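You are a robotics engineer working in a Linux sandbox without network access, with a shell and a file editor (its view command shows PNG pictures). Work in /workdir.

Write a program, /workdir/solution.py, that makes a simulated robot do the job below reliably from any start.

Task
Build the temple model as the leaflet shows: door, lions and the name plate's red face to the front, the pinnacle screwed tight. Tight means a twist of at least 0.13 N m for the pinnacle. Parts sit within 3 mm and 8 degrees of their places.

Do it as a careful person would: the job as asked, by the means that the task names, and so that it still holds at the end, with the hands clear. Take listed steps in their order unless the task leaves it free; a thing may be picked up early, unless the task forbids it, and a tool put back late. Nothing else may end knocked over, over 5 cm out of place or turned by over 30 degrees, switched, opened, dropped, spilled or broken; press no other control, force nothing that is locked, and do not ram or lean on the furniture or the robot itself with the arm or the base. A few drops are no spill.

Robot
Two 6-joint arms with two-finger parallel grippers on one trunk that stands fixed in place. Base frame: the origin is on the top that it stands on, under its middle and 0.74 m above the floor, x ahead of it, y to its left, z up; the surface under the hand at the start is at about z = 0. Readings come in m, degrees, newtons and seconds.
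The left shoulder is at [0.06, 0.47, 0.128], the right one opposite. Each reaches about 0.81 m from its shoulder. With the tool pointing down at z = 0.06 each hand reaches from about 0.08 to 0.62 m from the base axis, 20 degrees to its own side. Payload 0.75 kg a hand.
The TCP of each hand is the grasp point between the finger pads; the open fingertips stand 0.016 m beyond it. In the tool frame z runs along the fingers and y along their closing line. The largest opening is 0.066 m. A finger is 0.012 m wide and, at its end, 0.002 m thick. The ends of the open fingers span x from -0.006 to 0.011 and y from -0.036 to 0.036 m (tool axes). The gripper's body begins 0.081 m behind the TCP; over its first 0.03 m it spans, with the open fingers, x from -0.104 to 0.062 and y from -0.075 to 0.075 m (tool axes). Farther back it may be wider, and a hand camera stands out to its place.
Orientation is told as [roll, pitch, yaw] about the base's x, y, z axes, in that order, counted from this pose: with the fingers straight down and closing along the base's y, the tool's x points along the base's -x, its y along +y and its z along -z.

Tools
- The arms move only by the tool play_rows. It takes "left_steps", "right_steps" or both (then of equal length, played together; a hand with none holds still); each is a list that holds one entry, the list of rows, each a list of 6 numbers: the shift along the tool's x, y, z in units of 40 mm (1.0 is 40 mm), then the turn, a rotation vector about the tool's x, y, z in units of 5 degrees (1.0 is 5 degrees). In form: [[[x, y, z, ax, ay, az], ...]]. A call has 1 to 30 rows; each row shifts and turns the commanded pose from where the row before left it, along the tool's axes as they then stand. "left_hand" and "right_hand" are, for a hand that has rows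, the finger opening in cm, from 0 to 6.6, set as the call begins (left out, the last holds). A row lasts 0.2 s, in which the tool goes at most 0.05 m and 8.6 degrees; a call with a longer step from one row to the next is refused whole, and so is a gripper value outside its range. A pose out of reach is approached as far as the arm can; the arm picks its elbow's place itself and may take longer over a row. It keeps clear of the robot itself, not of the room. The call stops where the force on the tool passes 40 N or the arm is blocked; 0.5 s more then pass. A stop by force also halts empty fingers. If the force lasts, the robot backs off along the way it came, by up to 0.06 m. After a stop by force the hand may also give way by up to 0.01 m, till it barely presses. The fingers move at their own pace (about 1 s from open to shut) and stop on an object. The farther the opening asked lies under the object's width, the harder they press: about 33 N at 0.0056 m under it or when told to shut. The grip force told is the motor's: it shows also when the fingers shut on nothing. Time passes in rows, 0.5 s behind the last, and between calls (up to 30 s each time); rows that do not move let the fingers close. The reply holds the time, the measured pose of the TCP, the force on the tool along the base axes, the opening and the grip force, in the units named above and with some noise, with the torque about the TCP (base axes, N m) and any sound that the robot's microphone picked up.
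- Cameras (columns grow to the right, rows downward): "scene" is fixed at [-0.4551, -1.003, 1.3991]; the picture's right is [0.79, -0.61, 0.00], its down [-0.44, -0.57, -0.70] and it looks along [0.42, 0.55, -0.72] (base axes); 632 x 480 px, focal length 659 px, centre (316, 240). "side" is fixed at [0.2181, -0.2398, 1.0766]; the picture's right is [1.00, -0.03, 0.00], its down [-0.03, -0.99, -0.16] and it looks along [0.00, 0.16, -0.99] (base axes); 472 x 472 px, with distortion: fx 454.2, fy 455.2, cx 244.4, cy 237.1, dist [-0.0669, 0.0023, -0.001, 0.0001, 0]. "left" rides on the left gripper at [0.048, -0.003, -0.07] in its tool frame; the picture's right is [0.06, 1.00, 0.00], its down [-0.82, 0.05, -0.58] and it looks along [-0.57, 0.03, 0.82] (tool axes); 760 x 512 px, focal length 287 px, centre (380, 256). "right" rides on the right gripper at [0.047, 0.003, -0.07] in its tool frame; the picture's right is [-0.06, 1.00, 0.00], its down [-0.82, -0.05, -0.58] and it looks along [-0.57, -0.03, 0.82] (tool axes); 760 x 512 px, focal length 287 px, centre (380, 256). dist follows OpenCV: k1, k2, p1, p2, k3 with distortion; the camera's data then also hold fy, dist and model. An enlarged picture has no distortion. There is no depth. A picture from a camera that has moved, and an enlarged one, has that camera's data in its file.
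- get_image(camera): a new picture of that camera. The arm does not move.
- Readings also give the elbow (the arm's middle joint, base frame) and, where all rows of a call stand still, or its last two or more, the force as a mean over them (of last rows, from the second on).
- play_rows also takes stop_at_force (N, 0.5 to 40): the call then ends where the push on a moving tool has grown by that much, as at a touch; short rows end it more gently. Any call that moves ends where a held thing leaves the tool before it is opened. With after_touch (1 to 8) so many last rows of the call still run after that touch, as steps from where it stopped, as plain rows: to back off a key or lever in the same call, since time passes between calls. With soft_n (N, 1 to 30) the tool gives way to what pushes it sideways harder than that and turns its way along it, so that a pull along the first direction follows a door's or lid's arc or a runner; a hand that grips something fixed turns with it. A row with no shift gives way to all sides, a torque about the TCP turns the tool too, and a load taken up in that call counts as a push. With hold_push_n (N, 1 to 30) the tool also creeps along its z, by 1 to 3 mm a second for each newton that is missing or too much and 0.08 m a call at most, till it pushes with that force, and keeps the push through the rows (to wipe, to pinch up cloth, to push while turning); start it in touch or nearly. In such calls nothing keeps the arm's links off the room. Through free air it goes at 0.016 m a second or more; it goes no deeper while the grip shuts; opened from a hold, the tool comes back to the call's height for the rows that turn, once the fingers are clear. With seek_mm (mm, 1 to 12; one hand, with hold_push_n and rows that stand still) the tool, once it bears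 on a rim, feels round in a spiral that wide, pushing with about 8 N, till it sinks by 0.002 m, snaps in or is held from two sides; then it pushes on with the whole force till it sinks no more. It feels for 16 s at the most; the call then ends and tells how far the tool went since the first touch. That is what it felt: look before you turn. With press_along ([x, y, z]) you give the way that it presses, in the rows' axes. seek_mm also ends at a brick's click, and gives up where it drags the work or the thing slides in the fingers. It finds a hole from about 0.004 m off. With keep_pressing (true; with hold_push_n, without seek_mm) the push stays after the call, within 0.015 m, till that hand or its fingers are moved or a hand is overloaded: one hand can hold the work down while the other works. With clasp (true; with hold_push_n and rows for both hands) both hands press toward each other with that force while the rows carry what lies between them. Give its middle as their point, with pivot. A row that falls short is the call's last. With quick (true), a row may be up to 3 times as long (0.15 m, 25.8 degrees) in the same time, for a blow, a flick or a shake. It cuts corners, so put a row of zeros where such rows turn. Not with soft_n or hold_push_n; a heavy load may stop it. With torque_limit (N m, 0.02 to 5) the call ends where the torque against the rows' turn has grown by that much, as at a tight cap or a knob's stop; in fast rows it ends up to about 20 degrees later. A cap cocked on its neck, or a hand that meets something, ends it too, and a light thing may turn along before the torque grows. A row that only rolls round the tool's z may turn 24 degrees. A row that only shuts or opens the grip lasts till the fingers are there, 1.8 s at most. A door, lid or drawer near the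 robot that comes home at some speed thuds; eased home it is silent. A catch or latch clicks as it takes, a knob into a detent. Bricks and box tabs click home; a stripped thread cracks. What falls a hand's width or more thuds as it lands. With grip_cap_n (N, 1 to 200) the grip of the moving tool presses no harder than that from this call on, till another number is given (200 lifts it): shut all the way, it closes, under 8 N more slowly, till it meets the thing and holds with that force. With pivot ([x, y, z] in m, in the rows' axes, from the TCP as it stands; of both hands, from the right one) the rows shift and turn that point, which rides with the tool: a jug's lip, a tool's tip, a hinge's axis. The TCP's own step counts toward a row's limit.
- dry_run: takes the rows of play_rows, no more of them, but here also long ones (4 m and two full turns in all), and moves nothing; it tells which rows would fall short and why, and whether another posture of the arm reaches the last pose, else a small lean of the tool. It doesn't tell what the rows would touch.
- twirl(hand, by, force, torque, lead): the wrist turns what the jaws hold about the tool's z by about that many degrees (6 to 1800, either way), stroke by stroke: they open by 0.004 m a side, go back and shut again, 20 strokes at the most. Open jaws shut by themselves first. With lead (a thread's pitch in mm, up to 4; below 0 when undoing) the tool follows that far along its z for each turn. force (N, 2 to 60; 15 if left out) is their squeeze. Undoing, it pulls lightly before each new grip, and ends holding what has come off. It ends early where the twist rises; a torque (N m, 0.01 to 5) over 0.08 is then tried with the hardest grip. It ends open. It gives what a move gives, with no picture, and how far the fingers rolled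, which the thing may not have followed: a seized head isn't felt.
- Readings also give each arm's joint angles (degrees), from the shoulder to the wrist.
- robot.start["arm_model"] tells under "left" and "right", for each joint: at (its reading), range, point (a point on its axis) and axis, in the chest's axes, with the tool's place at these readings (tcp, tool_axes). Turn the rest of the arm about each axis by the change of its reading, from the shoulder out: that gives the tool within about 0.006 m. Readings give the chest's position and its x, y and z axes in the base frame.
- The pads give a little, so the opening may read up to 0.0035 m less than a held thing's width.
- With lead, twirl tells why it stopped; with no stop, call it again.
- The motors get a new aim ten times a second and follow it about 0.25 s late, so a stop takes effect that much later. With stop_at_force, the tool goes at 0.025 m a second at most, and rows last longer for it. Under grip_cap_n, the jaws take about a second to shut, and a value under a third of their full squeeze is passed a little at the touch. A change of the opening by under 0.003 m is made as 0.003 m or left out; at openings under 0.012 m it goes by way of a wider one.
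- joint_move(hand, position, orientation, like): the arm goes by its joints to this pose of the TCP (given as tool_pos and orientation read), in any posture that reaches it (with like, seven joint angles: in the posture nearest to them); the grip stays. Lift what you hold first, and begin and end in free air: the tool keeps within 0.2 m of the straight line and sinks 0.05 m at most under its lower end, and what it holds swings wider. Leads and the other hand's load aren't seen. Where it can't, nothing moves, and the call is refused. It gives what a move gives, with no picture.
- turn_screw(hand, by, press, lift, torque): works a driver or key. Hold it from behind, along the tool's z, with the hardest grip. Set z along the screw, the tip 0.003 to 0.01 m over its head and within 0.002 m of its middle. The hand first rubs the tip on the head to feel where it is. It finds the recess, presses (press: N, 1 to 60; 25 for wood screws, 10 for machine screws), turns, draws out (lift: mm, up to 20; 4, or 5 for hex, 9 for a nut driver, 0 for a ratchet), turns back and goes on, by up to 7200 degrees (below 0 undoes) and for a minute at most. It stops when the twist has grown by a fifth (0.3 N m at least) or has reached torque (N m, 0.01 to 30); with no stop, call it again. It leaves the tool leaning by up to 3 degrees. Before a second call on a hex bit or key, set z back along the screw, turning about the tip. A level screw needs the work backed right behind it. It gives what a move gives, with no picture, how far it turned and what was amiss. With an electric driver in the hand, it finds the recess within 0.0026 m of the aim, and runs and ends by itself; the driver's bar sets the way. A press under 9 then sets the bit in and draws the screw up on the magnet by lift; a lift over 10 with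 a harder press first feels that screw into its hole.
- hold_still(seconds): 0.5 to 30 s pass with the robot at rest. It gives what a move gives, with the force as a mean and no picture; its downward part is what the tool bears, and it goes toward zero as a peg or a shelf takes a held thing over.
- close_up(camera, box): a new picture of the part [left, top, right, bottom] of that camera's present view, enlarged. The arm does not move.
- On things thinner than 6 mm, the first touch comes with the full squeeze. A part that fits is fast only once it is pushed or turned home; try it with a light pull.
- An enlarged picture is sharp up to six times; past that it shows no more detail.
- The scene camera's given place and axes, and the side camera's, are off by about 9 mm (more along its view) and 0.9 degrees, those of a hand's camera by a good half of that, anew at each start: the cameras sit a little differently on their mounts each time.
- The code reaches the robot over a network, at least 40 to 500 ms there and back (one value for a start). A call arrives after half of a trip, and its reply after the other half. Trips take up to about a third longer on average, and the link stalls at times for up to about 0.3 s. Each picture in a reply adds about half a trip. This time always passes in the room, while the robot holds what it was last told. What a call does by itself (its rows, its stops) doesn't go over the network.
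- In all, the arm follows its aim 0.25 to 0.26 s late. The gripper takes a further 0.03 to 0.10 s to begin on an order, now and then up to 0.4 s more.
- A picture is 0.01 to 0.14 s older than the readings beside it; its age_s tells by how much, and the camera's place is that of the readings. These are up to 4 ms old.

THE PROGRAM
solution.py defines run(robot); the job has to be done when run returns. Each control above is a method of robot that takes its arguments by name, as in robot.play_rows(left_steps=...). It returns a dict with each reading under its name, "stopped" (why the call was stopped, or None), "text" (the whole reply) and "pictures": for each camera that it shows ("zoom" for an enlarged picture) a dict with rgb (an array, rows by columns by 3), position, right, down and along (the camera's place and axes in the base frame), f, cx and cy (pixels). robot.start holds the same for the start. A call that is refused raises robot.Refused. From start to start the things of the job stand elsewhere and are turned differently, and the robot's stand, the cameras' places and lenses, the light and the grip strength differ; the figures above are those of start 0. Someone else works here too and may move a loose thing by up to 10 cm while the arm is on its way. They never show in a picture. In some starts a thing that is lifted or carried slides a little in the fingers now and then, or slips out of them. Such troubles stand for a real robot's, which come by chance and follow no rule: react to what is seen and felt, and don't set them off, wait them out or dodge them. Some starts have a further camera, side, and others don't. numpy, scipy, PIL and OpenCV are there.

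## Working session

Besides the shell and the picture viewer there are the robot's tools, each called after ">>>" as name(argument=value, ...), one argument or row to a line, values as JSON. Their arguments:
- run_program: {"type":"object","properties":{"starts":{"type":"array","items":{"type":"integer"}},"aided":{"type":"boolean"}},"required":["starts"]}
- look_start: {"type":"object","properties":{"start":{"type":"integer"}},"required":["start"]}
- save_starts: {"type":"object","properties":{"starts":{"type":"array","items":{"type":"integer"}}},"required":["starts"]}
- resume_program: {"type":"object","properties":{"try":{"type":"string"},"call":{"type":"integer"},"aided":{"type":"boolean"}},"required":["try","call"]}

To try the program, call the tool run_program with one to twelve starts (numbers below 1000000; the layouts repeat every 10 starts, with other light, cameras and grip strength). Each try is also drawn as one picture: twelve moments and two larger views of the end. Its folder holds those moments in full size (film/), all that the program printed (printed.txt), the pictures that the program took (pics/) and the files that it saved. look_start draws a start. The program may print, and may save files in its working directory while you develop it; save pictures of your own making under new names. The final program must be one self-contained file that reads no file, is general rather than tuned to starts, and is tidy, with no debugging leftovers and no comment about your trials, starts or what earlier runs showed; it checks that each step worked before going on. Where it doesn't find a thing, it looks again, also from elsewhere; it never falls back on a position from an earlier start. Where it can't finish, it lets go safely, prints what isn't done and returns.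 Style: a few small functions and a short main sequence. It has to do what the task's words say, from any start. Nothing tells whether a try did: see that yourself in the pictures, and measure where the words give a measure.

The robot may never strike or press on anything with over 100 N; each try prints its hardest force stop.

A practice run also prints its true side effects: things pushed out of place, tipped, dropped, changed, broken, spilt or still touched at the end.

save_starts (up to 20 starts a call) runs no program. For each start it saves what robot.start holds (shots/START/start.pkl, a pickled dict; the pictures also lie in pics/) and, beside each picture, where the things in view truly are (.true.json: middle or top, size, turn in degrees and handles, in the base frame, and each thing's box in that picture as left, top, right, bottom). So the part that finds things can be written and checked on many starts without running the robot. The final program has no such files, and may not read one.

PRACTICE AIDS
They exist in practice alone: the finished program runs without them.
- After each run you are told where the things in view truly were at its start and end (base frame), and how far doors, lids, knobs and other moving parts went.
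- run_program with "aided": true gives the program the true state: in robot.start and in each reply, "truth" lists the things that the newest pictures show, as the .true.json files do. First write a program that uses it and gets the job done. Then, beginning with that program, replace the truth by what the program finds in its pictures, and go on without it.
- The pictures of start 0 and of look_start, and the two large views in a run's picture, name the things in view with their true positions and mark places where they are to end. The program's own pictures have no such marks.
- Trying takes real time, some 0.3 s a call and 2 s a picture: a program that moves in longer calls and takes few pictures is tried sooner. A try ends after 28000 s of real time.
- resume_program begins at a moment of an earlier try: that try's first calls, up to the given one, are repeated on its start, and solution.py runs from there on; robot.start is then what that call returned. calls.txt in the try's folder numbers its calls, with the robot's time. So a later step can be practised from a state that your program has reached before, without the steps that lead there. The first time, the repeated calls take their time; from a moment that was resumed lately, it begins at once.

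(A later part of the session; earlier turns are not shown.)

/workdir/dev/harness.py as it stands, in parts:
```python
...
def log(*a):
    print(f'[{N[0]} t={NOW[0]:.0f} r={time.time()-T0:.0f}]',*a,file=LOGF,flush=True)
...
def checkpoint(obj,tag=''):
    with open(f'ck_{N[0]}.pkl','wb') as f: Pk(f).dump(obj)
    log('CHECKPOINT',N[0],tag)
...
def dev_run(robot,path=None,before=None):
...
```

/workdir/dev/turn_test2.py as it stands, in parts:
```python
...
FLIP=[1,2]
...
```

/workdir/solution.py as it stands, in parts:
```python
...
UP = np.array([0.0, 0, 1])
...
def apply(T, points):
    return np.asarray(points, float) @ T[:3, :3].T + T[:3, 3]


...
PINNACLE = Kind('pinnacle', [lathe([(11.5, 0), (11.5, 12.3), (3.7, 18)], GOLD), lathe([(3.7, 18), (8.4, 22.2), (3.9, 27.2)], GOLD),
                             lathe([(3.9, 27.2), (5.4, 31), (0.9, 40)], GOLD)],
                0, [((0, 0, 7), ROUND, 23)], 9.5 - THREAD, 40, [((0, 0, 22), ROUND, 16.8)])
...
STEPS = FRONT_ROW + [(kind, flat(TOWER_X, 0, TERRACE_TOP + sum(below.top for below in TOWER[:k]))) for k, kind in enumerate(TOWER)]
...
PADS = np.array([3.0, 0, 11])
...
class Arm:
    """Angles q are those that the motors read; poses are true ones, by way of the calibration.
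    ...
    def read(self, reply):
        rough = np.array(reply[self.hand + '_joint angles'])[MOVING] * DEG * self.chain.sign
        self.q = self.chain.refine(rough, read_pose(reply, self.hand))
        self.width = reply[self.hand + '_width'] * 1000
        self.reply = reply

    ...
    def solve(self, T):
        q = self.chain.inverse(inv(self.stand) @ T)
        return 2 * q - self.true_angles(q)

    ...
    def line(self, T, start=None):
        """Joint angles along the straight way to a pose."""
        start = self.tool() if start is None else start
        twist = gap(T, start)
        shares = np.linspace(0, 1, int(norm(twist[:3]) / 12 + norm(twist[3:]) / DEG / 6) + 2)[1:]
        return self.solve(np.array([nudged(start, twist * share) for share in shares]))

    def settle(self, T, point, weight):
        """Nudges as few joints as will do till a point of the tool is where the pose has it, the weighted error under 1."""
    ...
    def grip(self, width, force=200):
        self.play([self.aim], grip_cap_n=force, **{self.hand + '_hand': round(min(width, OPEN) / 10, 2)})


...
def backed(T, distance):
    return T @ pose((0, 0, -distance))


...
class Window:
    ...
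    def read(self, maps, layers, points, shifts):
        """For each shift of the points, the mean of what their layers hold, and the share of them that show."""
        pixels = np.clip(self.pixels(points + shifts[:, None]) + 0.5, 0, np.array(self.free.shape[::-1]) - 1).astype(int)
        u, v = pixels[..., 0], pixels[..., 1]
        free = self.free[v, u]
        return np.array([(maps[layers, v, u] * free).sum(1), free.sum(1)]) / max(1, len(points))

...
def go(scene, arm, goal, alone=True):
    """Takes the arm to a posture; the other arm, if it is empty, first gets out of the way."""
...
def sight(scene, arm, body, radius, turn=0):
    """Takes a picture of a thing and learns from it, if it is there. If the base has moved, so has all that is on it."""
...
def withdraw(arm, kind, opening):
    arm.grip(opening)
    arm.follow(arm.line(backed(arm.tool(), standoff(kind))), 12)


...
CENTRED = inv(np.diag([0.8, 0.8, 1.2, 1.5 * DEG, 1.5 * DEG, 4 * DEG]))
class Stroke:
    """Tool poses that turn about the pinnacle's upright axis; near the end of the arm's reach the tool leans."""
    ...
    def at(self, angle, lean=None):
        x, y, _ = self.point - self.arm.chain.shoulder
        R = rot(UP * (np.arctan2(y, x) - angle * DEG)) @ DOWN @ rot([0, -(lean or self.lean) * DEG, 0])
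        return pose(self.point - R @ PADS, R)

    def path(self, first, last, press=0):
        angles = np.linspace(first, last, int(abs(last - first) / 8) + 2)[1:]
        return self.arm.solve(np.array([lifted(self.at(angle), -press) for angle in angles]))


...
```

View /workdir/runs/044_start229/film.png

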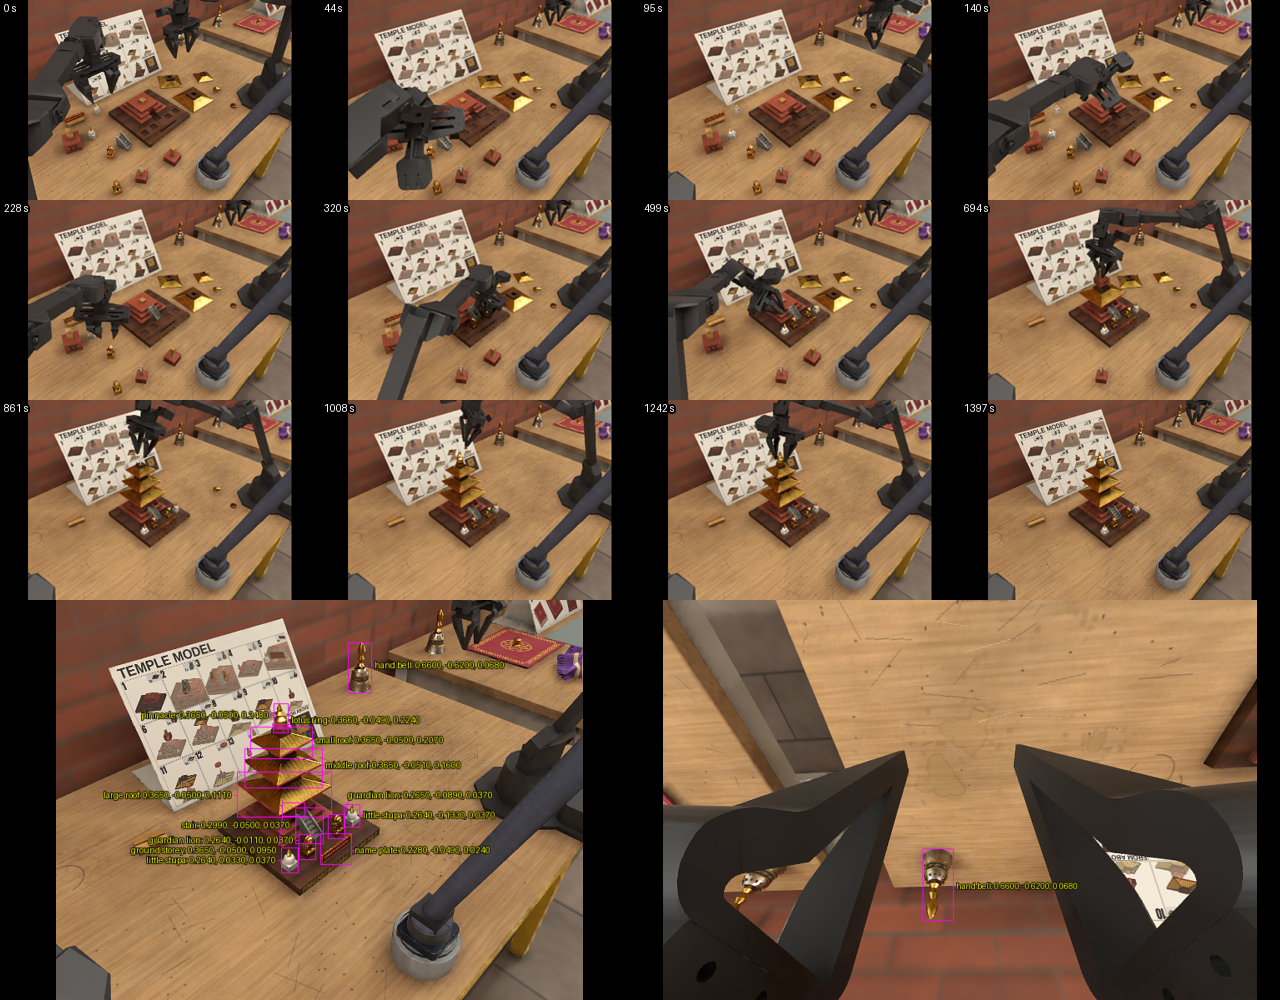

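```bash
cd /workdir/dev && cat screw_test.py; echo ------; cat harness.py; echo ------; cat lib.py | head -20; echo -----; cat res.py; cat main_dev.py; ls ../runs | tail -60 | tr '\n' ' '; grep -l "TWIST\|twist" ../runs/*/log.txt 2>/dev/null | tail
```

```text
import sys
sys.path.insert(0,'/workdir/dev')
exec(open('/workdir/dev/lib.py').read()); exec(open('/workdir/dev/harness.py').read())
def state(arm):
    t={t['name']:t for t in arm.robot.truth}
    if 'pinnacle' not in t or 'top storey' not in t: return 'no truth '+str(list(t))[:80]
    p,s=t['pinnacle'],t['top storey']
    return f"rel={(s['yaw']-p['yaw'])%360:.0f} top={(s['yaw']+45)%90-45:.0f} tilt={s['tilt']} at={np.array(p['centre'])*1000}"
_follow=Arm.follow
def follow(a,*x,**k):
    r=_follow(a,*x,**k); f=sys._getframe(1)
    if f.f_code.co_name in('wind','unwind','loosen'):
        st=f.f_locals['stroke']
        log('   STEP',f.f_code.co_name,f"a={dict(f.f_locals).get('angle',0):.0f} tw={a.twist:.2f} w={a.width:.1f}",state(a),'gap',gap(a.tool()@pose(PADS),pose(st.point))[:3].round(1))
    return r
Arm.follow=follow
def loosen(scene,pinnacle,turn):
    stroke=Stroke(scene,apply(pinnacle.T,UP*8)); arm=stroke.arm
    arm.grip(46); go(scene,arm,arm.solve(backed(stroke.at(0,17),60)))
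    sight(scene,arm,pinnacle,5); stroke.point[:2]=pinnacle.T[:2,3]
    for T in (stroke.at(0,17),stroke.at(0)): arm.follow(arm.line(T),10)
    arm.follow(stroke.path(0,stroke.half)); angle=stroke.half
    arm.settle(stroke.at(angle),PADS,CENTRED); arm.grip(0)
    while angle>stroke.half-turn:
        arm.follow(stroke.path(angle,angle-12,1),free=False); angle-=12
    arm.grip(46)
    for T in (stroke.at(0),stroke.at(0,17)): arm.follow(arm.line(T),10)
    withdraw(arm,PINNACLE,46)
    scene.move(pinnacle,lifted(pinnacle.T,THREAD),SEATED)
_tight=screw_tight
def screw_tight(scene):
    _tight(scene); checkpoint(scene,'tight')
    pinnacle=next(b for b in scene.things if b.kind is PINNACLE)
    for turn in (70,90,60):
        log('AGAIN'); loosen(scene,pinnacle,turn)
        _sight=globals()['sight']
        def s2(scene,arm,body,*a):
            if body is not pinnacle: return _sight(scene,arm,body,*a)
            scene.move(body,lifted(body.T,-THREAD),SEATED); r=_sight(scene,arm,body,*a); scene.move(body,lifted(body.T,THREAD),SEATED); return r
        globals()['sight']=s2
        try: _tight(scene)
        finally: globals()['sight']=_sight
_check=check_seat
def check_seat(scene,arm,body,seat):
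    r=_check(scene,arm,body,seat)
    if r and body in scene.things and body.kind is not PLATE and not hasattr(body,'tested'):
        body.tested=1; view=arm.snap(body.points,12); scene.things.remove(body)
        f=inspect(scene,body.kind,body.T,[view])
        if f: scene.things.remove(f)
        log('FORCED',body.kind.name,f and is_at(f,body.T,0*UP),f and (f.middle-body.middle).round(1),f and (f.T[:3,2]@body.T[:3,:2]/DEG).round(1))
        scene.things.append(body)
    return r
run=dev_run
------
# dev harness: logging, overlays, checkpoints.  exec'd after lib
import builtins
LOGF=open('log.txt','w'); N=[0]; T0=time.time(); NOW=[0]; PIC=[0]; U6=np.array([1,1,1,DEG,DEG,DEG])
def log(*a):
    print(f'[{N[0]} t={NOW[0]:.0f} r={time.time()-T0:.0f}]',*a,file=LOGF,flush=True)
class Counted:
    def __init__(s,r): s._r=r; s.start=r.start; s.Refused=r.Refused; s.truth={}
    def __getattr__(s,n):
        if n.startswith('_'): raise AttributeError(n)
        def call(**k):
            N[0]+=1
            try: r=getattr(s._r,n)(**k)
            except s.Refused as e: log('REFUSED',n,e); raise
            NOW[0]=r.get('t',NOW[0])
            if r.get('stopped'): log('STOPPED',n,r['stopped'])
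            if 'truth' in r: s.truth=r['truth']
            t=r.get('text','')
            for line in t.split('\n'):
                if any(w in line.lower() for w in('sound','heard','thud','click','crack')): log('TEXT',line)
            if n=='twirl' or k.get('seek_mm'): log('TEXT',t)
            return r
        return call
def wrap(owner,name,after):
    f=getattr(owner,name) if isinstance(owner,type) else owner[name]
    def g(*a,**k):
        n=N[0]; r=f(*a,**k); after(r,N[0]-n,*a,**k); return r
    setattr(owner,name,g) if isinstance(owner,type) else owner.__setitem__(name,g)
SAVE=[True]; KINDS=[BASE,STAIR,LION,STUPA,PLATE,*TOWER,BLOCK,LEAFLET]
def kname(body): return next((k.name for k in KINDS if k.shape is body.shape),'tips').replace(' ','_')
LAST={}
_refit=refit
def refit(views,body,screens,cov,*a):
    T=body.T; m=_refit(views,body,screens,cov,*a); view=views[0]
    if sys._getframe(1).f_code.co_name=='inspect': LAST.update(m=m,T=body.T)
    elif SAVE[0]:
        PIC[0]+=1; name=kname(body); who=sys._getframe(1).f_code.co_name
        log(f'  fit {PIC[0]} {who} {name} {view.arm.hand} m={m:.2f}'+(f" s={LAST.pop('s'):.2f}" if 's' in LAST else ''),gap(body.T,T)/U6)
        cv2.imwrite(f'fit_{PIC[0]:03d}_{name}.jpg',draw(view,[body],screens,5)[...,::-1],[1,88])
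    return m
wrap(globals(),'search',lambda r,n,*a,**k:LAST.update(s=r[0]))
wrap(globals(),'measure',lambda r,n,s,v,b,*a:log('  measure',kname(b),None if r is None else gap(r.T,b.T)/U6))
wrap(globals(),'find',lambda r,n,s,v,k,*a:log(' find',k.name,round(r[0],2),None if r[1] is None else (r[1][:3,3].round(),round(yaw_of(r[1])/DEG),round(np.arccos(min(1,r[1][2,2]))/DEG))))
for _n in ('mark_evidence','shape_evidence'): wrap(globals(),_n,lambda r,n,s,b,t:log(' front',b.kind.name,r))
wrap(globals(),'dome_evidence',lambda r,n,v,T:log(' dome',round(r,3),T[:3,2]))
wrap(globals(),'calibrate',lambda r,n,s,a:log('CAL',a.hand,a.errors[:6]/DEG,a.errors[12:18]/U6,s.base.T[:3,3],yaw_of(s.base.T)/DEG))
def lean(T): return round(np.arccos(np.clip(-T[2,2],-1,1))/DEG)
wrap(globals(),'next_move',lambda r,n,s,b,*a:log('PLAN',b.kind.name,b.T[:3,3].round(),r.arm.hand,'lean',lean(b.T@r.grasp),r.goal is not None and (lean(r.goal@r.grasp),r.goal[:3,3].round()),'rock',round(rotvec(r.rock[:3,:3])[1]/DEG),apply(r.grasp,PADS).round(),r.direct))
wrap(globals(),'plan_hand_over',lambda r,n,s,g,seat:log('PLAN OVER',r[0][:3,3].round(),'giver',lean(r[0]@inv(g.load.T)),g.solve(r[0]@inv(g.load.T))/DEG,'taker',lean(r[0]@r[1].grasp),r[1].arm.solve(r[0]@r[1].grasp)/DEG,lean(seat@r[1].grasp),apply(r[1].grasp,PADS).round()))
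wrap(globals(),'review',lambda r,n,s:log('REVIEWED',n))
wrap(globals(),'insert',lambda r,n,s,a,an,o:log(' down',gap(held_pose(a),an.T@o)/U6,a.reply[a.hand+'_wrist_force']))
wrap(globals(),'check_seat',lambda r,n,s,a,b,g:log('SEAT',b.kind.name,r.placed,tru(*[k for k in NAMES if NAMES[k] is b.kind],robot=a.robot)))
wrap(globals(),'is_at',lambda r,n,b,g,ray:log('  is_at',r,b.middle-apply(g,b.shape.middle),b.T[:3,2]@g[:3,:2]/DEG,apply(inv(g)@b.T,(0,0,30)) if b.kind is PLATE else ''))
wrap(Scene,'move',lambda r,n,s,b,T,c:sys._getframe(2).f_code.co_name=='sight' and log('  MOVED',b.kind.name,T[:3,3],yaw_of(T)/DEG))
wrap(Arm,'settle',lambda r,n,a,T,p,tol:(n or not r) and log('  settle',r,n,gap(T@pose(p),a.tool()@pose(p))/U6))
wrap(Arm,'grip',lambda r,n,a,w,*x,**k:log('  grip',round(w,1),'->',a.width,a.reply[a.hand+'_grasp_force']))
wrap(globals(),'rub',lambda r,n,a,*p:log(' rub',gap(held_pose(a),p[-1])/U6,a.width))
wrap(globals(),'enter',lambda r,n,a,*x,**k:log(' enter',r,'F',a.reply[a.hand+'_wrist_force']))
wrap(globals(),'go',lambda r,n,s,a,q,*x,**k:log('  go',a.hand,n,a.tool()[:3,3].round()))
wrap(globals(),'wind',lambda r,n,s,t:log(' wind',r,s.lean,np.array(t[-n:]),gap(s.arm.tool()@pose(PADS),pose(s.point))[:3],tru('pinnacle','small roof',robot=s.arm.robot)))
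def tru(*names,robot): return [(t['name'][:5],t['centre'],t['yaw'],t['tilt']) for t in robot.truth if t['name'] in names]
def print(*a,**k):
    if k: return builtins.print(*a,**k)
    log('PRINT',*a); builtins.print(*a)
class Pk(pickle.Pickler):
    def persistent_id(s,o):
        if isinstance(o,Counted): return ('robot',0)
        if isinstance(o,View) and not hasattr(o,'saving'):
            if not hasattr(o,'file'):
                o.file=os.path.abspath(f'view_{id(o)}.png'); cv2.imwrite(o.file,o.rgb)
            return ('view',(o.file,o.f,o.centre,o.size,o.q,o.arm.hand,o.riders))
        for i,k in enumerate(KINDS):
            if o is k: return ('kind',i)
            if o is k.shape: return ('shape',i)
    def reducer_override(s,o):
        if isinstance(o,type) and globals().get(o.__name__) is o and o.__module__ in(__name__,'builtins','lib'): return (eval,('__import__("builtins").DEVNS["%s"]'%o.__name__,))
        return NotImplemented
import builtins; builtins.DEVNS=globals()
def checkpoint(obj,tag=''):
    with open(f'ck_{N[0]}.pkl','wb') as f: Pk(f).dump(obj)
    log('CHECKPOINT',N[0],tag)
def restore(path,robot):
    class Up(pickle.Unpickler):
        def persistent_load(s,p):
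            if p[0]=='view':
                if p[1][0] not in vs:
                    v=vs[p[1][0]]=View.__new__(View); v.file,v.f,v.centre,v.size,v.q,v.arm,v.riders=p[1]; v.rgb=cv2.imread(v.file)
                return vs[p[1][0]]
            return robot if p[0]=='robot' else (KINDS+[LEAFLET])[p[1]] if p[0]=="kind" else (KINDS+[LEAFLET])[p[1]].shape
    vs={}; N[0]=int(path.split('_')[-1][:-4]); S=Up(open(path,'rb')).load()
    for b in S.things:
        if not b.__dict__.pop('placed',True) or not hasattr(b,'seat'): b.seat=None
    S.__dict__.setdefault('decoys',[])
    for v in vs.values(): v.arm=S.arms[v.arm=='right']; v.refresh()
    return S
NAMES={'temple base':BASE,'stair':STAIR,'guardian lion':LION,'little stupa':STUPA,'name plate':PLATE,'slotted block':BLOCK,'leaflet':LEAFLET,**{k.name:k for k in TOWER}}
def truthT(t):
    k=NAMES[t['name']]
    return flat(t['centre'][0]*1000,t['centre'][1]*1000,5*(k is PLATE),(t['yaw']+90)*DEG)
def _lost(r,n,scene,kind,near):
    log('LOOKED_FOR',kind.name,near.round(),'found',r.T[:3,3].round(),round(yaw_of(r.T)/DEG),round(np.arccos(min(1,r.T[2,2]))/DEG),'truth',tru(*[k for k in NAMES if NAMES[k] is kind],robot=scene.arms[0].robot))
wrap(globals(),'look_for',_lost)
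def desc(kind,T): return apply(T,kind.shape.middle).round(1),round(yaw_of(T)/DEG),round(np.arccos(np.clip(T[2,2],-1,1))/DEG)
def _hunted(r,n,views,kind,poses,known):
    who=sys._getframe(2).f_code.co_name; LAST['hunt']=views,r[1],known
    log('  hunt',who,kind.name,len(views),f'{r[0]:.2f}',*desc(kind,r[1]))
wrap(globals(),'hunt',_hunted)
def _insp(r,n,scene,kind,T,*a):
    views,H,known=LAST['hunt']; H=LAST.pop('T',H); PIC[0]+=1
    log(' INSPECT',PIC[0],kind.name,bool(r),f"m={LAST.pop('m',0):.2f}",*desc(kind,H),'truth',tru(*[k for k in NAMES if NAMES[k] is kind],robot=scene.arms[0].robot))
    for i,v in enumerate(views): cv2.imwrite(f'fit_{PIC[0]:03d}_insp{i}.jpg',draw(v,[Body(kind.shape,H)],[b for b in known if b is not r],5)[...,::-1],[1,88])
wrap(globals(),'inspect',_insp)
_lal=look_at_load
def look_at_load(arm,cov):
    T=held_pose(arm); _lal(arm,cov); d=gap(held_pose(arm),T)/U6
    log('  LOAD' if np.abs(d).max()<2 else '  SLID',arm.load.kind.name,d)
PLAYS=[]; _play=Arm.play
def _p(a,aims,**k):
    q0,aim0=a.q,a.aim; r=_play(a,aims,**k); f=sys._getframe(1)
    rec=dict(n=N[0],hand=a.hand,who=f.f_code.co_name,free=f.f_locals.get('free'),q0=q0,aim0=aim0,aims=np.array(aims),q=a.q,ok=r,load=a.load and a.load.kind.name,lev=a.chain.levers(a.q))
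    with open('plays.pkl','ab') as o: pickle.dump(rec,o)
    extra=[l for l in a.reply['text'].split('\n') if not l.startswith(('t:','left_','right_','chest','truth'))]
    if extra and extra!=LAST.get('extra') and 'all' not in extra[0][:40]: log('EXTRA',str(extra)[:300])
    LAST['extra']=extra
    return r
Arm.play=_p
_lal2=look_at_load
def look_at_load(arm,cov):
    T=arm.load.T; _snap=arm.snap; got=[]
    arm.snap=lambda *a:got.append(_snap(*a)) or got[0]
    try: _lal2(arm,cov)
    finally: del arm.snap
    if not got: return
    v=got[0]; cv2.imwrite(f'load_{N[0]}.jpg',v.rgb,[1,97])
    with open('loads.pkl','ab') as o: pickle.dump(dict(n=N[0],kind=arm.load.kind.name,f=v.f,centre=v.centre,cam=v.T,tool=arm.tool(v.q),width=arm.width,before=T,after=arm.load.T,cov=cov,table=arm.table,truth=[t for t in arm.robot.truth if NAMES.get(t['name']) is arm.load.kind]),o)
_advance=advance
def advance(scene):
    n=len(steps_left(scene)); name=steps_left(scene)[0][0].name
    _advance(scene)
    if len(steps_left(scene))<n: checkpoint(scene,f'step {len(STEPS)-n} {name}')
_recover=recover
def recover(scene):
    _recover(scene); checkpoint(scene,'recovered')
def dev_run(robot,path=None,before=None):
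    robot=Counted(robot)
    try:
        if path: scene=restore(path,robot)
        else:
            scene=Scene([Arm(robot,h) for h in('left','right')])
            survey(scene); checkpoint(scene,'survey')
        if before: before(scene)
        assemble(scene); screw_tight(scene); log('DONE')
    except Exception:
        import traceback; log(traceback.format_exc()); checkpoint(scene,'failed')
    clear_hands(scene)
------
# dev helpers: loads all the source parts into this namespace
import glob as _g, os, pickle, sys, time, json
for _f in sorted(_g.glob('/workdir/dev/src/*.py')):
    exec(compile(open(_f).read(), _f, 'exec'))
from mont import mont
np.set_printoptions(precision=2,suppress=True,linewidth=170)
def draw(view,bodies,screens=(),spacing=3,col=(0,255,0),scale=1):
    im=np.ascontiguousarray(view.rgb.astype(np.uint8))
    if scale!=1: im=cv2.resize(im,None,fx=scale,fy=scale,interpolation=cv2.INTER_CUBIC if scale>1 else cv2.INTER_AREA)
    for b in bodies:
        _,px,_=outline(view,b,[o for o in list(bodies)+list(screens) if o is not b],spacing/scale)
        for u,v in (px+0.5)*scale-0.5: im[int(round(v)):int(round(v))+2,int(round(u))]=col
    return im
-----
import sys
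# res.py RUN_DIR CALL [FILE]: writes a dev solution that goes on from a checkpoint
d,call=sys.argv[1:3]; f=sys.argv[3] if len(sys.argv)>3 else 'main_dev.py'
open('/workdir/solution.py','w').write(open('/workdir/dev/'+f).read()+f"def run(robot): dev_run(robot,'/workdir/runs/{d}/ck_{call}.pkl')\n")
import sys
sys.path.insert(0,'/workdir/dev')
exec(open('/workdir/dev/lib.py').read()); exec(open('/workdir/dev/harness.py').read())
run=dev_run
033_start139 034_start137 035_start140 035_start141 035_start142 035_start143 035_start145 035_start147 035_start149 035_start150 036_start160 036_start161 036_start162 036_start163 036_start164 036_start165 036_start166 036_start167 036_start168 036_start169 036_start175 036_start177 037_start167 038_start167 039_start200 039_start201 039_start202 039_start203 039_start204 039_start205 039_start206 039_start207 039_start208 039_start209 039_start215 039_start217 040_start209 041_start209 041_start211 041_start213 041_start214 042_start210 042_start213 042_start214 042_start216 043_start212 043_start216 043_start218 044_start220 044_start221 044_start222 044_start223 044_start224 044_start225 044_start226 044_start227 044_start228 044_start229 044_start235 044_start239 ../runs/033_start120/log.txt
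../runs/033_start121/log.txt
../runs/033_start122/log.txt
../runs/033_start123/log.txt
../runs/033_start125/log.txt
../runs/033_start127/log.txt
../runs/033_start129/log.txt
../runs/033_start135/log.txt
../runs/033_start137/log.txt
```

```bash
cd /workdir/dev && cat src/e_arm.py
```

```text
# ---------------------------------------------------------------- one arm

SAG = np.array([0, -2.4, -1.4, -2.4, -1.3, 0]) * DEG
FRICTION = np.array([0.11, 0.08, 0.3, 0.14, 0.15, 0.16]) * DEG
LOAD_FRICTION = np.array([0, 1.42, 0, 0, 0, 0]) * DEG
SCATTER = 0.12 * DEG
SUBSETS = np.array(list(itertools.product((0, 1), repeat=6))[1:], float)
OPEN = 66


class Trouble(Exception):
    """A step did not work."""


class Arm:
    """Angles q are those that the motors read; poses are true ones, by way of the calibration.

    The calibration holds 6 joint offsets, 6 joints' flex, the camera's twist on its mount and the stand's twist."""

    SPREAD = np.r_[np.array([1, 1, 1, 3, 3, 3, 0.01, 1.2, 1.2, 1, 1, 0.01]) * DEG, 5, 5, 6, np.full(3, 0.5 * DEG),
                   1.5, 1.5, 1.5, np.full(3, 0.25 * DEG)]

    def __init__(self, robot, hand):
        self.robot, self.hand, self.chain = robot, hand, Chain(robot.start, hand)
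        self.mount = inv(read_pose(robot.start, hand)) @ camera_pose(robot.start['pictures'][hand])
        self.lens = {key: robot.start['pictures'][hand][key] for key in ('f', 'cx', 'cy')}
        self.errors, self.lead, self.load = np.zeros(24), np.zeros((2, 6)), None
        self.table = np.zeros(2)
        self.read(robot.start)
        self.aim = self.q

    def read(self, reply):
        rough = np.array(reply[self.hand + '_joint angles'])[MOVING] * DEG * self.chain.sign
        self.q = self.chain.refine(rough, read_pose(reply, self.hand))
        self.width = reply[self.hand + '_width'] * 1000
        self.reply = reply

    # -------- calibrated kinematics

    @property
    def stand(self):
        return nudged(pose(self.chain.shoulder), self.errors[18:]) @ pose(-self.chain.shoulder)

    def true_angles(self, q):
        return q + self.errors[:6] + self.errors[6:12] * self.chain.levers(q)

    def tool(self, q=None):
        return self.stand @ self.chain.forward(self.true_angles(self.q if q is None else q))

    @property
    def eye(self):
        """The camera's pose in the tool's frame."""
        return nudged(self.mount, self.errors[12:18])

    def camera(self, q):
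        return self.tool(q) @ self.eye

    def solve(self, T):
        q = self.chain.inverse(inv(self.stand) @ T)
        return 2 * q - self.true_angles(q)

    def sensitivity(self, q, point):
        """The twist, about a point, that each calibration value gives to the camera."""
        points, axes, T = self.chain.frames(self.true_angles(q))
        joints = np.c_[np.cross(axes, point - points), axes].T
        mount = carried(T[:3, :3], point - apply(T, self.eye[:3, 3]))
        return np.c_[joints, joints * self.chain.levers(q), mount, carried(np.eye(3), point - self.chain.shoulder)]

    @property
    def twist(self):
        """The torque (N m) against the wrist's clockwise turn."""
        return -np.dot(self.reply[self.hand + '_torque'], self.chain.forward(self.q)[:3, 2])

    @property
    def emptied(self):
        return self.load and self.width < min(3, 0.3 * self.load.width)

    def riders(self):
        held = [(self.load.shape, self.load.T)] if self.load else []
        return [(fingers(round(self.width)), np.eye(4))] + held

    # -------- pictures

    def picture(self, box):
        data = self.robot.close_up(camera=self.hand, box=box)['pictures']['zoom']
        return View(data, self, self.chain.refine(self.q, camera_pose(data) @ inv(self.mount)))

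    def snap(self, points, margin):
        """A picture, enlarged on these points of the room."""
        local = apply(inv(self.camera(self.q)), points)
        centre, depth = np.array([self.lens['cx'], self.lens['cy']]), np.maximum(local[:, 2:], 20)
        pixels, pad = local[:, :2] / depth * self.lens['f'] + centre, margin / depth * self.lens['f']
        low, high = np.clip((pixels - pad).min(0), 0, 2 * centre), np.clip((pixels + pad).max(0), 0, 2 * centre)
        half = centre * max(1 / 6, *((high - low) / 2 / centre))
        middle = np.clip((low + high) / 2, half, 2 * centre - half)
        return self.picture([int(round(v)) for v in (*(middle - half), *(middle + half))])

    # -------- motion

    def command(self, q, way):
        """The motors' aim that brings the joints to q when they move this way (-1 to 1)."""
        levers = self.chain.levers(q)
        down, up = self.lead + np.outer((-1, 1), FRICTION + LOAD_FRICTION * np.abs(levers))
        return q + SAG * levers + (up + down) / 2 + way * (up - down) / 2

    def sync(self):
        """Sets the commanded pose anew, in free air; rows only shift it, so that their errors add up."""
        aim = self.command(self.q, 0)
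        T = self.chain.forward(aim)
        angles = Rotation.from_matrix(T[:3, :3] @ DOWN).as_euler('xyz', degrees=True)
        like = np.insert(aim * self.chain.sign / DEG, 2, 0)
        with contextlib.suppress(self.robot.Refused):
            self.read(self.robot.joint_move(hand=self.hand, position=(T[:3, 3] / 1000).tolist(),
                                            orientation=angles.tolist(), like=like.tolist()))
            self.aim = aim

    def play(self, aims, **options):
        """Sends the motors through these aims, a row each; False if the robot stopped on the way."""
        rows = []
        for aim in aims:
            step = inv(self.chain.forward(self.aim)) @ self.chain.forward(aim)
            parts = int(max(norm(step[:3, 3]) / 46, norm(rotvec(step[:3, :3])) / DEG / 8.2)) + 1
            poses = [self.chain.forward(q) for q in np.linspace(self.aim, aim, parts + 1)]
            steps = [inv(a) @ b for a, b in zip(poses, poses[1:])]
            rows += [np.r_[s[:3, 3] / 40, rotvec(s[:3, :3]) / DEG / 5].round(6).tolist() for s in steps]
            self.aim = aim
        for first in range(0, len(rows), 30):
            self.read(self.robot.play_rows(**{self.hand + '_steps': [rows[first:first + 30]]}, **options))
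            stopped = self.reply['stopped']
            if stopped:
                self.read(self.robot.hold_still(seconds=1))
                self.aim = self.q
            if self.emptied:
                raise Trouble('the %s slipped out of the fingers' % self.load.kind.name)
            if stopped:
                return False
        return True

    def follow(self, path, speed=32.0, free=True, **options):
        """Goes through joint angles at up to so many mm a row. A free arm comes to rest at the end and learns its friction."""
        path = np.vstack([self.q] + [np.linspace(a, b, 7)[1:] for a, b in zip([self.q, *path], path)])
        poses = [self.chain.forward(q) for q in path]
        steps = np.array([gap(a, b) for a, b in zip(poses, poses[1:])])
        length = np.r_[0, np.cumsum(np.maximum(norm(steps[:, :3], axis=1) / speed, norm(steps[:, 3:], axis=1) / DEG / 7) + 1e-6)]
        count = int(length[-1] + min(1.5, 2 * length[-1])) + 1
        pace = np.minimum(1, (np.minimum(np.arange(count), np.arange(count)[::-1]) + 0.7) / 2.2)
        marks = np.r_[0, np.cumsum(pace)] / pace.sum() * length[-1]
        goals = np.array([np.interp(marks, length, column) for column in path.T]).T
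        ways = np.clip(np.diff(goals, axis=0) / (0.04 * DEG), -1, 1)
        aims = [self.command(q, way) for q, way in zip(goals[1:], ways)]
        if not self.play(aims + aims[-1:] + [self.command(path[-1], 0)] * free, **options):
            return False
        if free:
            self.learn(path[-1], ways[-1])
        return True

    def learn(self, goal, way):
        self.lead += 0.3 * np.clip(goal - self.q, -0.5 * DEG, 0.5 * DEG) * np.array([way <= -1, way >= 1])

    def line(self, T, start=None):
        """Joint angles along the straight way to a pose."""
        start = self.tool() if start is None else start
        twist = gap(T, start)
        shares = np.linspace(0, 1, int(norm(twist[:3]) / 12 + norm(twist[3:]) / DEG / 6) + 2)[1:]
        return self.solve(np.array([nudged(start, twist * share) for share in shares]))

    def settle(self, T, point, weight):
        """Nudges as few joints as will do till a point of the tool is where the pose has it, the weighted error under 1."""
        lead, errors = self.lead.copy(), [0] * 3
        for _ in range(10):
            error = weight @ gap(T @ pose(point), self.tool() @ pose(point))
            errors.append(norm(error))
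            if errors[-1] < 1:
                return True
            if min(errors[-4:]) > 3:
                break
            J = weight @ self.chain.jacobian(self.true_angles(self.q), point) * SUBSETS[:, None]
            steps = np.linalg.solve(J.transpose(0, 2, 1) @ J + np.eye(6) / (3 * DEG) ** 2, J.transpose(0, 2, 1) @ error[:, None])
            left = ((error - (J @ steps)[..., 0]) ** 2).sum(1) + (J ** 2).sum((1, 2)) * SCATTER ** 2 * 0.6
            step = steps[left.argmin(), :, 0]
            goal, way = self.q + step, np.sign(step.round(6))
            pulse = self.command(goal, np.where(way == 0, (0, -0.4, 0, 0, 0, 0), way))
            if not self.play([pulse, pulse, self.command(goal, 0)]):
                break
            self.learn(goal, way)
        self.lead = lead
        return False

    def relax(self):
        """Takes the push off what the hand bears on."""
        self.play([self.command(self.q, 0.5 * np.sign(self.aim - self.command(self.q, 0)))])

    def grip(self, width, force=200):
        self.play([self.aim], grip_cap_n=force, **{self.hand + '_hand': round(min(width, OPEN) / 10, 2)})
```

```bash
cd /workdir/dev && cat > twist_test.py <<'E'
exec(open('/workdir/dev/turn_test2.py').read())
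def state(arm):
    t={t['name']:t for t in arm.robot.truth}
    if 'pinnacle' not in t or 'top storey' not in t: return 'no truth '+str(list(t))[:80]
    p,s=t['pinnacle'],t['top storey']
    return f"rel={(s['yaw']-p['yaw'])%360:.0f} top={(s['yaw']+45)%90-45:.0f} z={p['centre'][2]}"
_follow=Arm.follow
def follow(a,*x,**k):
    r=_follow(a,*x,**k); f=sys._getframe(1)
    if f.f_code.co_name in('wind','unwind','probe'):
        log('   STEP',f.f_code.co_name,f"a={dict(f.f_locals).get('angle',0):.0f} tw={a.twist:.2f} w={a.width:.1f}",state(a))
    return r
Arm.follow=follow
def probe(scene,pinnacle,sign):
    stroke=Stroke(scene,apply(pinnacle.T,UP*8)); arm=stroke.arm
    arm.grip(46); go(scene,arm,arm.solve(backed(stroke.at(0,max(17,stroke.lean)),60)))
    sight(scene,arm,pinnacle,5); stroke.point[:2]=pinnacle.T[:2,3]
    for T in (stroke.at(0,max(17,stroke.lean)),stroke.at(0)): arm.follow(arm.line(T),10)
    angle=-sign*40; arm.follow(stroke.path(0,angle))
    log('FREE AIR')
    for _ in range(4): arm.follow(stroke.path(angle,angle+3*sign),free=False); angle+=3*sign
    arm.settle(stroke.at(angle),PADS,CENTRED); arm.grip(0); log('GRIPPED')
    for _ in range(22):
        arm.follow(stroke.path(angle,angle+3*sign,1),free=False); angle+=3*sign
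        if arm.twist*sign>0.3: break
    arm.grip(46)
    for T in (stroke.at(0),stroke.at(0,max(17,stroke.lean))): arm.follow(arm.line(T),10)
    withdraw(arm,PINNACLE,46)
_tight=screw_tight
def screw_tight(scene):
    _tight(scene); checkpoint(scene,'tight')
    pinnacle=next(b for b in scene.things if b.kind is PINNACLE)
    log('PROBE ON'); probe(scene,pinnacle,1)
def tower_only(scene): del STEPS[:6]
def run(robot):
    stair=next(t for t in robot.start['truth'] if t['name']=='stair')['centre']
    ring_test=abs(stair[0]-0.244)<0.003 and abs(stair[1]-0.015)<0.003
    if not ring_test: FLIP.clear()
    dev_run(robot,None,before if ring_test else tower_only)
E
cp twist_test.py ../solution.py; grep -n "^def steps_left" -A8 src/*.py; grep -n "STEPS" src/*.py | cut -c1-170
```

```text
src/k_build.py:380:def steps_left(scene):
src/k_build.py-381-    filled = [body.seat[:3, 3] for body in scene.things if body.placed]
src/k_build.py-382-    return [(kind, seat) for kind, seat in STEPS if all(norm(seat[:3, 3] - place) > 1 for place in filled)]
src/k_build.py-383-
src/k_build.py-384-
src/k_build.py-385-def advance(scene):
src/k_build.py-386-    """One move toward the first step that isn't done; other loose parts that lie on the base are taken off first."""
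src/k_build.py-387-    kind, seat = steps_left(scene)[0]
src/k_build.py-388-    loose = [body for body in scene.things if body.kind.grips and not body.placed]
src/b_models.py:136:STEPS = FRONT_ROW + [(kind, flat(TOWER_X, 0, TERRACE_TOP + sum(below.top for below in TOWER[:k]))) for k, kind in enumerate(TOWER)]
src/k_build.py:353:    miss = gap(T, scene.base.T @ STEPS[-1][1])
src/k_build.py:382:    return [(kind, seat) for kind, seat in STEPS if all(norm(seat[:3, 3] - place) > 1 for place in filled)]
src/k_build.py:405:        step = len(STEPS) - len(steps_left(scene))
```

>>> run_program(
  starts=[216,240,241,245],
  aided=true,
)

```text
start 216: the program ran to its end; ended at 637 s after 375 calls; force stops 0; side effects: none; picture: runs/045_start216/film.png
truly, at the start (base frame, m): stair middle [0.244, 0.015, 0.025], turned -89.0 degrees; guardian lion middle [0.361, 0.045, 0.025], turned -78.0 degrees; guardian lion middle [0.133, 0.073, 0.025], turned -130.0 degrees; little stupa middle [0.525, 0.209, 0.025], turned 100.0 degrees; little stupa middle [0.484, -0.052, 0.025], turned -101.0 degrees; name plate middle [0.526, 0.046, 0.02], turned -88.0 degrees; ground storey middle [0.497, 0.141, 0.041], turned -26.0 degrees; large roof middle [0.247, -0.372, 0.015], turned 92.0 degrees; middle storey middle [0.309, 0.207, 0.03], turned 164.0 degrees; middle roof middle [0.407, -0.398, 0.013], turned -153.0 degrees; top storey middle [0.162, -0.099, 0.032], turned -120.0 degrees; small roof middle [0.294, -0.572, 0.013], turned -6.0 degrees; lotus ring middle [0.45, -0.513, 0.004], turned 35.0 degrees; pinnacle middle [0.205, -0.485, 0.02], turned -124.0 degrees; temple base middle [0.329, -0.15, 0.033], turned -90.0 degrees; leaflet middle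 [0.645, -0.228, 0.133], turned -91.0 degrees
truly, at the end (base frame, m): stair middle [0.301, -0.149, 0.037], turned -90.0 degrees; guardian lion middle [0.265, -0.111, 0.037], turned -89.0 degrees; guardian lion middle [0.266, -0.188, 0.037], turned -90.0 degrees; little stupa middle [0.525, 0.209, 0.025], turned 100.0 degrees; little stupa middle [0.484, -0.052, 0.025], turned -101.0 degrees; name plate middle [0.526, 0.046, 0.02], turned -88.0 degrees; ground storey middle [0.497, 0.141, 0.041], turned -26.0 degrees; large roof middle [0.247, -0.372, 0.015], turned 92.0 degrees; middle storey middle [0.309, 0.207, 0.03], turned 164.0 degrees; middle roof middle [0.407, -0.398, 0.013], turned -153.0 degrees; top storey middle [0.162, -0.099, 0.032], turned -120.0 degrees; small roof middle [0.294, -0.572, 0.013], turned -6.0 degrees; lotus ring middle [0.37, -0.3, 0.004], turned 36.0 degrees; pinnacle middle [0.205, -0.485, 0.02], turned -124.0 degrees
the lion faces the wrong way

start 240: the program ran to its end; ended at 969 s after 585 calls; force stops 0; side effects: none; picture: runs/045_start240/film.png
truly, at the start (base frame, m): stair middle [0.176, 0.106, 0.025], turned -74.0 degrees; guardian lion middle [0.292, 0.137, 0.025], turned -24.0 degrees; guardian lion middle [0.174, 0.184, 0.025], turned -53.0 degrees; little stupa middle [0.524, 0.204, 0.025], turned -70.0 degrees; little stupa middle [0.075, 0.014, 0.025], turned 23.0 degrees; name plate middle [0.468, 0.092, 0.02], turned -97.0 degrees; ground storey middle [0.381, 0.11, 0.041], turned -17.0 degrees; large roof middle [0.182, -0.268, 0.015], turned -105.0 degrees; middle storey middle [0.304, 0.198, 0.03], turned -52.0 degrees; middle roof middle [0.403, -0.248, 0.013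], turned -85.0 degrees; top storey middle [0.109, -0.064, 0.032], turned 96.0 degrees; small roof middle [0.365, -0.427, 0.013], turned 147.0 degrees; lotus ring middle [0.442, -0.16, 0.004], turned 136.0 degrees; pinnacle middle [0.264, -0.385, 0.02], turned -120.0 degrees; slotted block middle [0.468, 0.092, 0.007], turned -97.0 degrees; leaflet middle [0.589, -0.181, 0.133], turned -86.0 degrees
truly, at the end (base frame, m): stair middle [0.176, 0.106, 0.025], turned -74.0 degrees; guardian lion middle [0.292, 0.137, 0.025], turned -24.0 degrees; guardian lion middle [0.174, 0.184, 0.025], turned -53.0 degrees; little stupa middle [0.524, 0.204, 0.025], turned -70.0 degrees; little stupa middle [0.075, 0.014, 0.025], turned 23.0 degrees; name plate middle [0.468, 0.092, 0.02], turned -97.0 degrees; ground storey middle [0.315, -0.05, 0.095], turned -93.0 degrees; large roof middle [0.315, -0.05, 0.111], turned 176.0 degrees; middle storey middle [0.315, -0.05, 0.155], turned -6.0 degrees; middle roof middle [0.315, -0.05, 0.16], turned 172.0 degrees; top storey middle [0.315, -0.05, 0.205], turned -9.0 degrees; small roof middle [0.315, -0.05, 0.207], turned -93.0 degrees; lotus ring middle [0.315, -0.051, 0.224], turned 119.0 degrees; pinnacle middle [0.315, -0.05, 0.248], turned -73.0 degrees; hand bell middle [0.61, -0.62, 0.068], turned -125.0 degrees; timber offcut middle [0.61, 0.53, 0.018], turned -55.0 degrees

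start 241: the program ran to its end; ended at 1128 s after 582 calls; force stops 0; side effects: none; picture: runs/045_start241/film.png
truly, at the start (base frame, m): stair middle [0.326, 0.087, 0.025], turned -86.0 degrees; guardian lion middle [0.151, 0.063, 0.025], turned -149.0 degrees; guardian lion middle [0.256, 0.079, 0.025], turned -114.0 degrees; little stupa middle [0.479, 0.178, 0.025], turned -60.0 degrees; little stupa middle [0.491, 0.004, 0.025], turned -11.0 degrees; name plate middle [0.396, 0.136, 0.02], turned -107.0 degrees; ground storey middle [0.144, -0.125, 0.041], turned -5.0 degrees; large roof middle [0.254, -0.353, 0.015], turned 176.0 degrees; middle storey middle [0.403, 0.26, 0.03], turned 112.0 degrees; middle roof middle [0.391, -0.355, 0.013], turned -88.0 degrees; top storey middle [0.413, 0.048, 0.032], turned -62.0 degrees; small roof middle [0.553, -0.526, 0.013], turned 123.0 degrees; lotus ring middle [0.354, -0.47, 0.004], turned 103.0 degrees; pinnacle middle [0.303, -0.506, 0.009], turned 116.0 degrees; slotted block middle [0.396, 0.136, 0.007], turned -107.0 degrees; temple base middle [0.328, -0.15, 0.033], turned -90.0 degrees
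truly, at the end (base frame, m): stair middle [0.326, 0.087, 0.025], turned -86.0 degrees; guardian lion middle [0.151, 0.063, 0.025], turned -149.0 degrees; guardian lion middle [0.256, 0.079, 0.025], turned -114.0 degrees; little stupa middle [0.479, 0.178, 0.025], turned -60.0 degrees; little stupa middle [0.491, 0.004, 0.025], turned -11.0 degrees; name plate middle [0.396, 0.136, 0.02], turned -107.0 degrees; ground storey middle [0.365, -0.15, 0.095], turned -93.0 degrees; large roof middle [0.365, -0.149, 0.111], turned 87.0 degrees; middle storey middle [0.365, -0.15, 0.155], turned 84.0 degrees; middle roof middle [0.365, -0.15, 0.16], turned -97.0 degrees; top storey middle [0.365, -0.15, 0.205], turned -98.0 degrees; small roof middle [0.366, -0.15, 0.207], turned 81.0 degrees; lotus ring middle [0.366, -0.149, 0.224], turned 85.0 degrees; pinnacle middle [0.365, -0.15, 0.248], turned -54.0 degrees; timber offcut middle [0.66, 0.43, 0.018], turned -55.0 degrees

start 245: the program ran to its end; ended at 1100 s after 697 calls; force stops 0; side effects: none; picture: runs/045_start245/film.png
truly, at the start (base frame, m): stair middle [0.139, -0.007, 0.025], turned -93.0 degrees; guardian lion middle [0.138, 0.105, 0.025], turned -85.0 degrees; guardian lion middle [0.331, 0.23, 0.025], turned 57.0 degrees; little stupa middle [0.153, -0.093, 0.025], turned 138.0 degrees; little stupa middle [0.253, 0.152, 0.025], turned 111.0 degrees; name plate middle [0.483, 0.122, 0.02], turned -72.0 degrees; ground storey middle [0.472, 0.238, 0.041], turned 139.0 degrees; large roof middle [0.28, -0.251, 0.015], turned -92.0 degrees; middle storey middle [0.408, 0.142, 0.03], turned 29.0 degrees; middle roof middle [0.425, -0.26, 0.013], turned -75.0 degrees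; top storey middle [0.255, 0.247, 0.032], turned -140.0 degrees; small roof middle [0.143, -0.242, 0.013], turned -80.0 degrees; lotus ring middle [0.446, -0.441, 0.004], turned 106.0 degrees; pinnacle middle [0.146, -0.372, 0.02], turned -93.0 degrees; temple base middle [0.329, -0.05, 0.033], turned -90.0 degrees; slotted block middle [0.483, 0.122, 0.007], turned -72.0 degrees
truly, at the end (base frame, m): stair middle [0.139, -0.007, 0.025], turned -93.0 degrees; guardian lion middle [0.138, 0.105, 0.025], turned -85.0 degrees; guardian lion middle [0.331, 0.23, 0.025], turned 57.0 degrees; little stupa middle [0.153, -0.093, 0.025], turned 138.0 degrees; little stupa middle [0.253, 0.152, 0.025], turned 111.0 degrees; name plate middle [0.483, 0.122, 0.02], turned -72.0 degrees; ground storey middle [0.365, -0.05, 0.095], turned -93.0 degrees; large roof middle [0.365, -0.05, 0.111], turned 176.0 degrees; middle storey middle [0.365, -0.05, 0.155], turned 85.0 degrees; middle roof middle [0.365, -0.05, 0.16], turned 171.0 degrees; top storey middle [0.365, -0.05, 0.205], turned -9.0 degrees; small roof middle [0.365, -0.05, 0.207], turned 77.0 degrees; lotus ring middle [0.365, -0.049, 0.224], turned -109.0 degrees; pinnacle middle [0.365, -0.05, 0.248], turned 16.0 degrees; timber offcut middle [0.66, 0.53, 0.018], turned -55.0 degrees; hand bell middle [0.66, -0.62, 0.068], turned -125.0 degrees
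the lotus ring is not where it was
```

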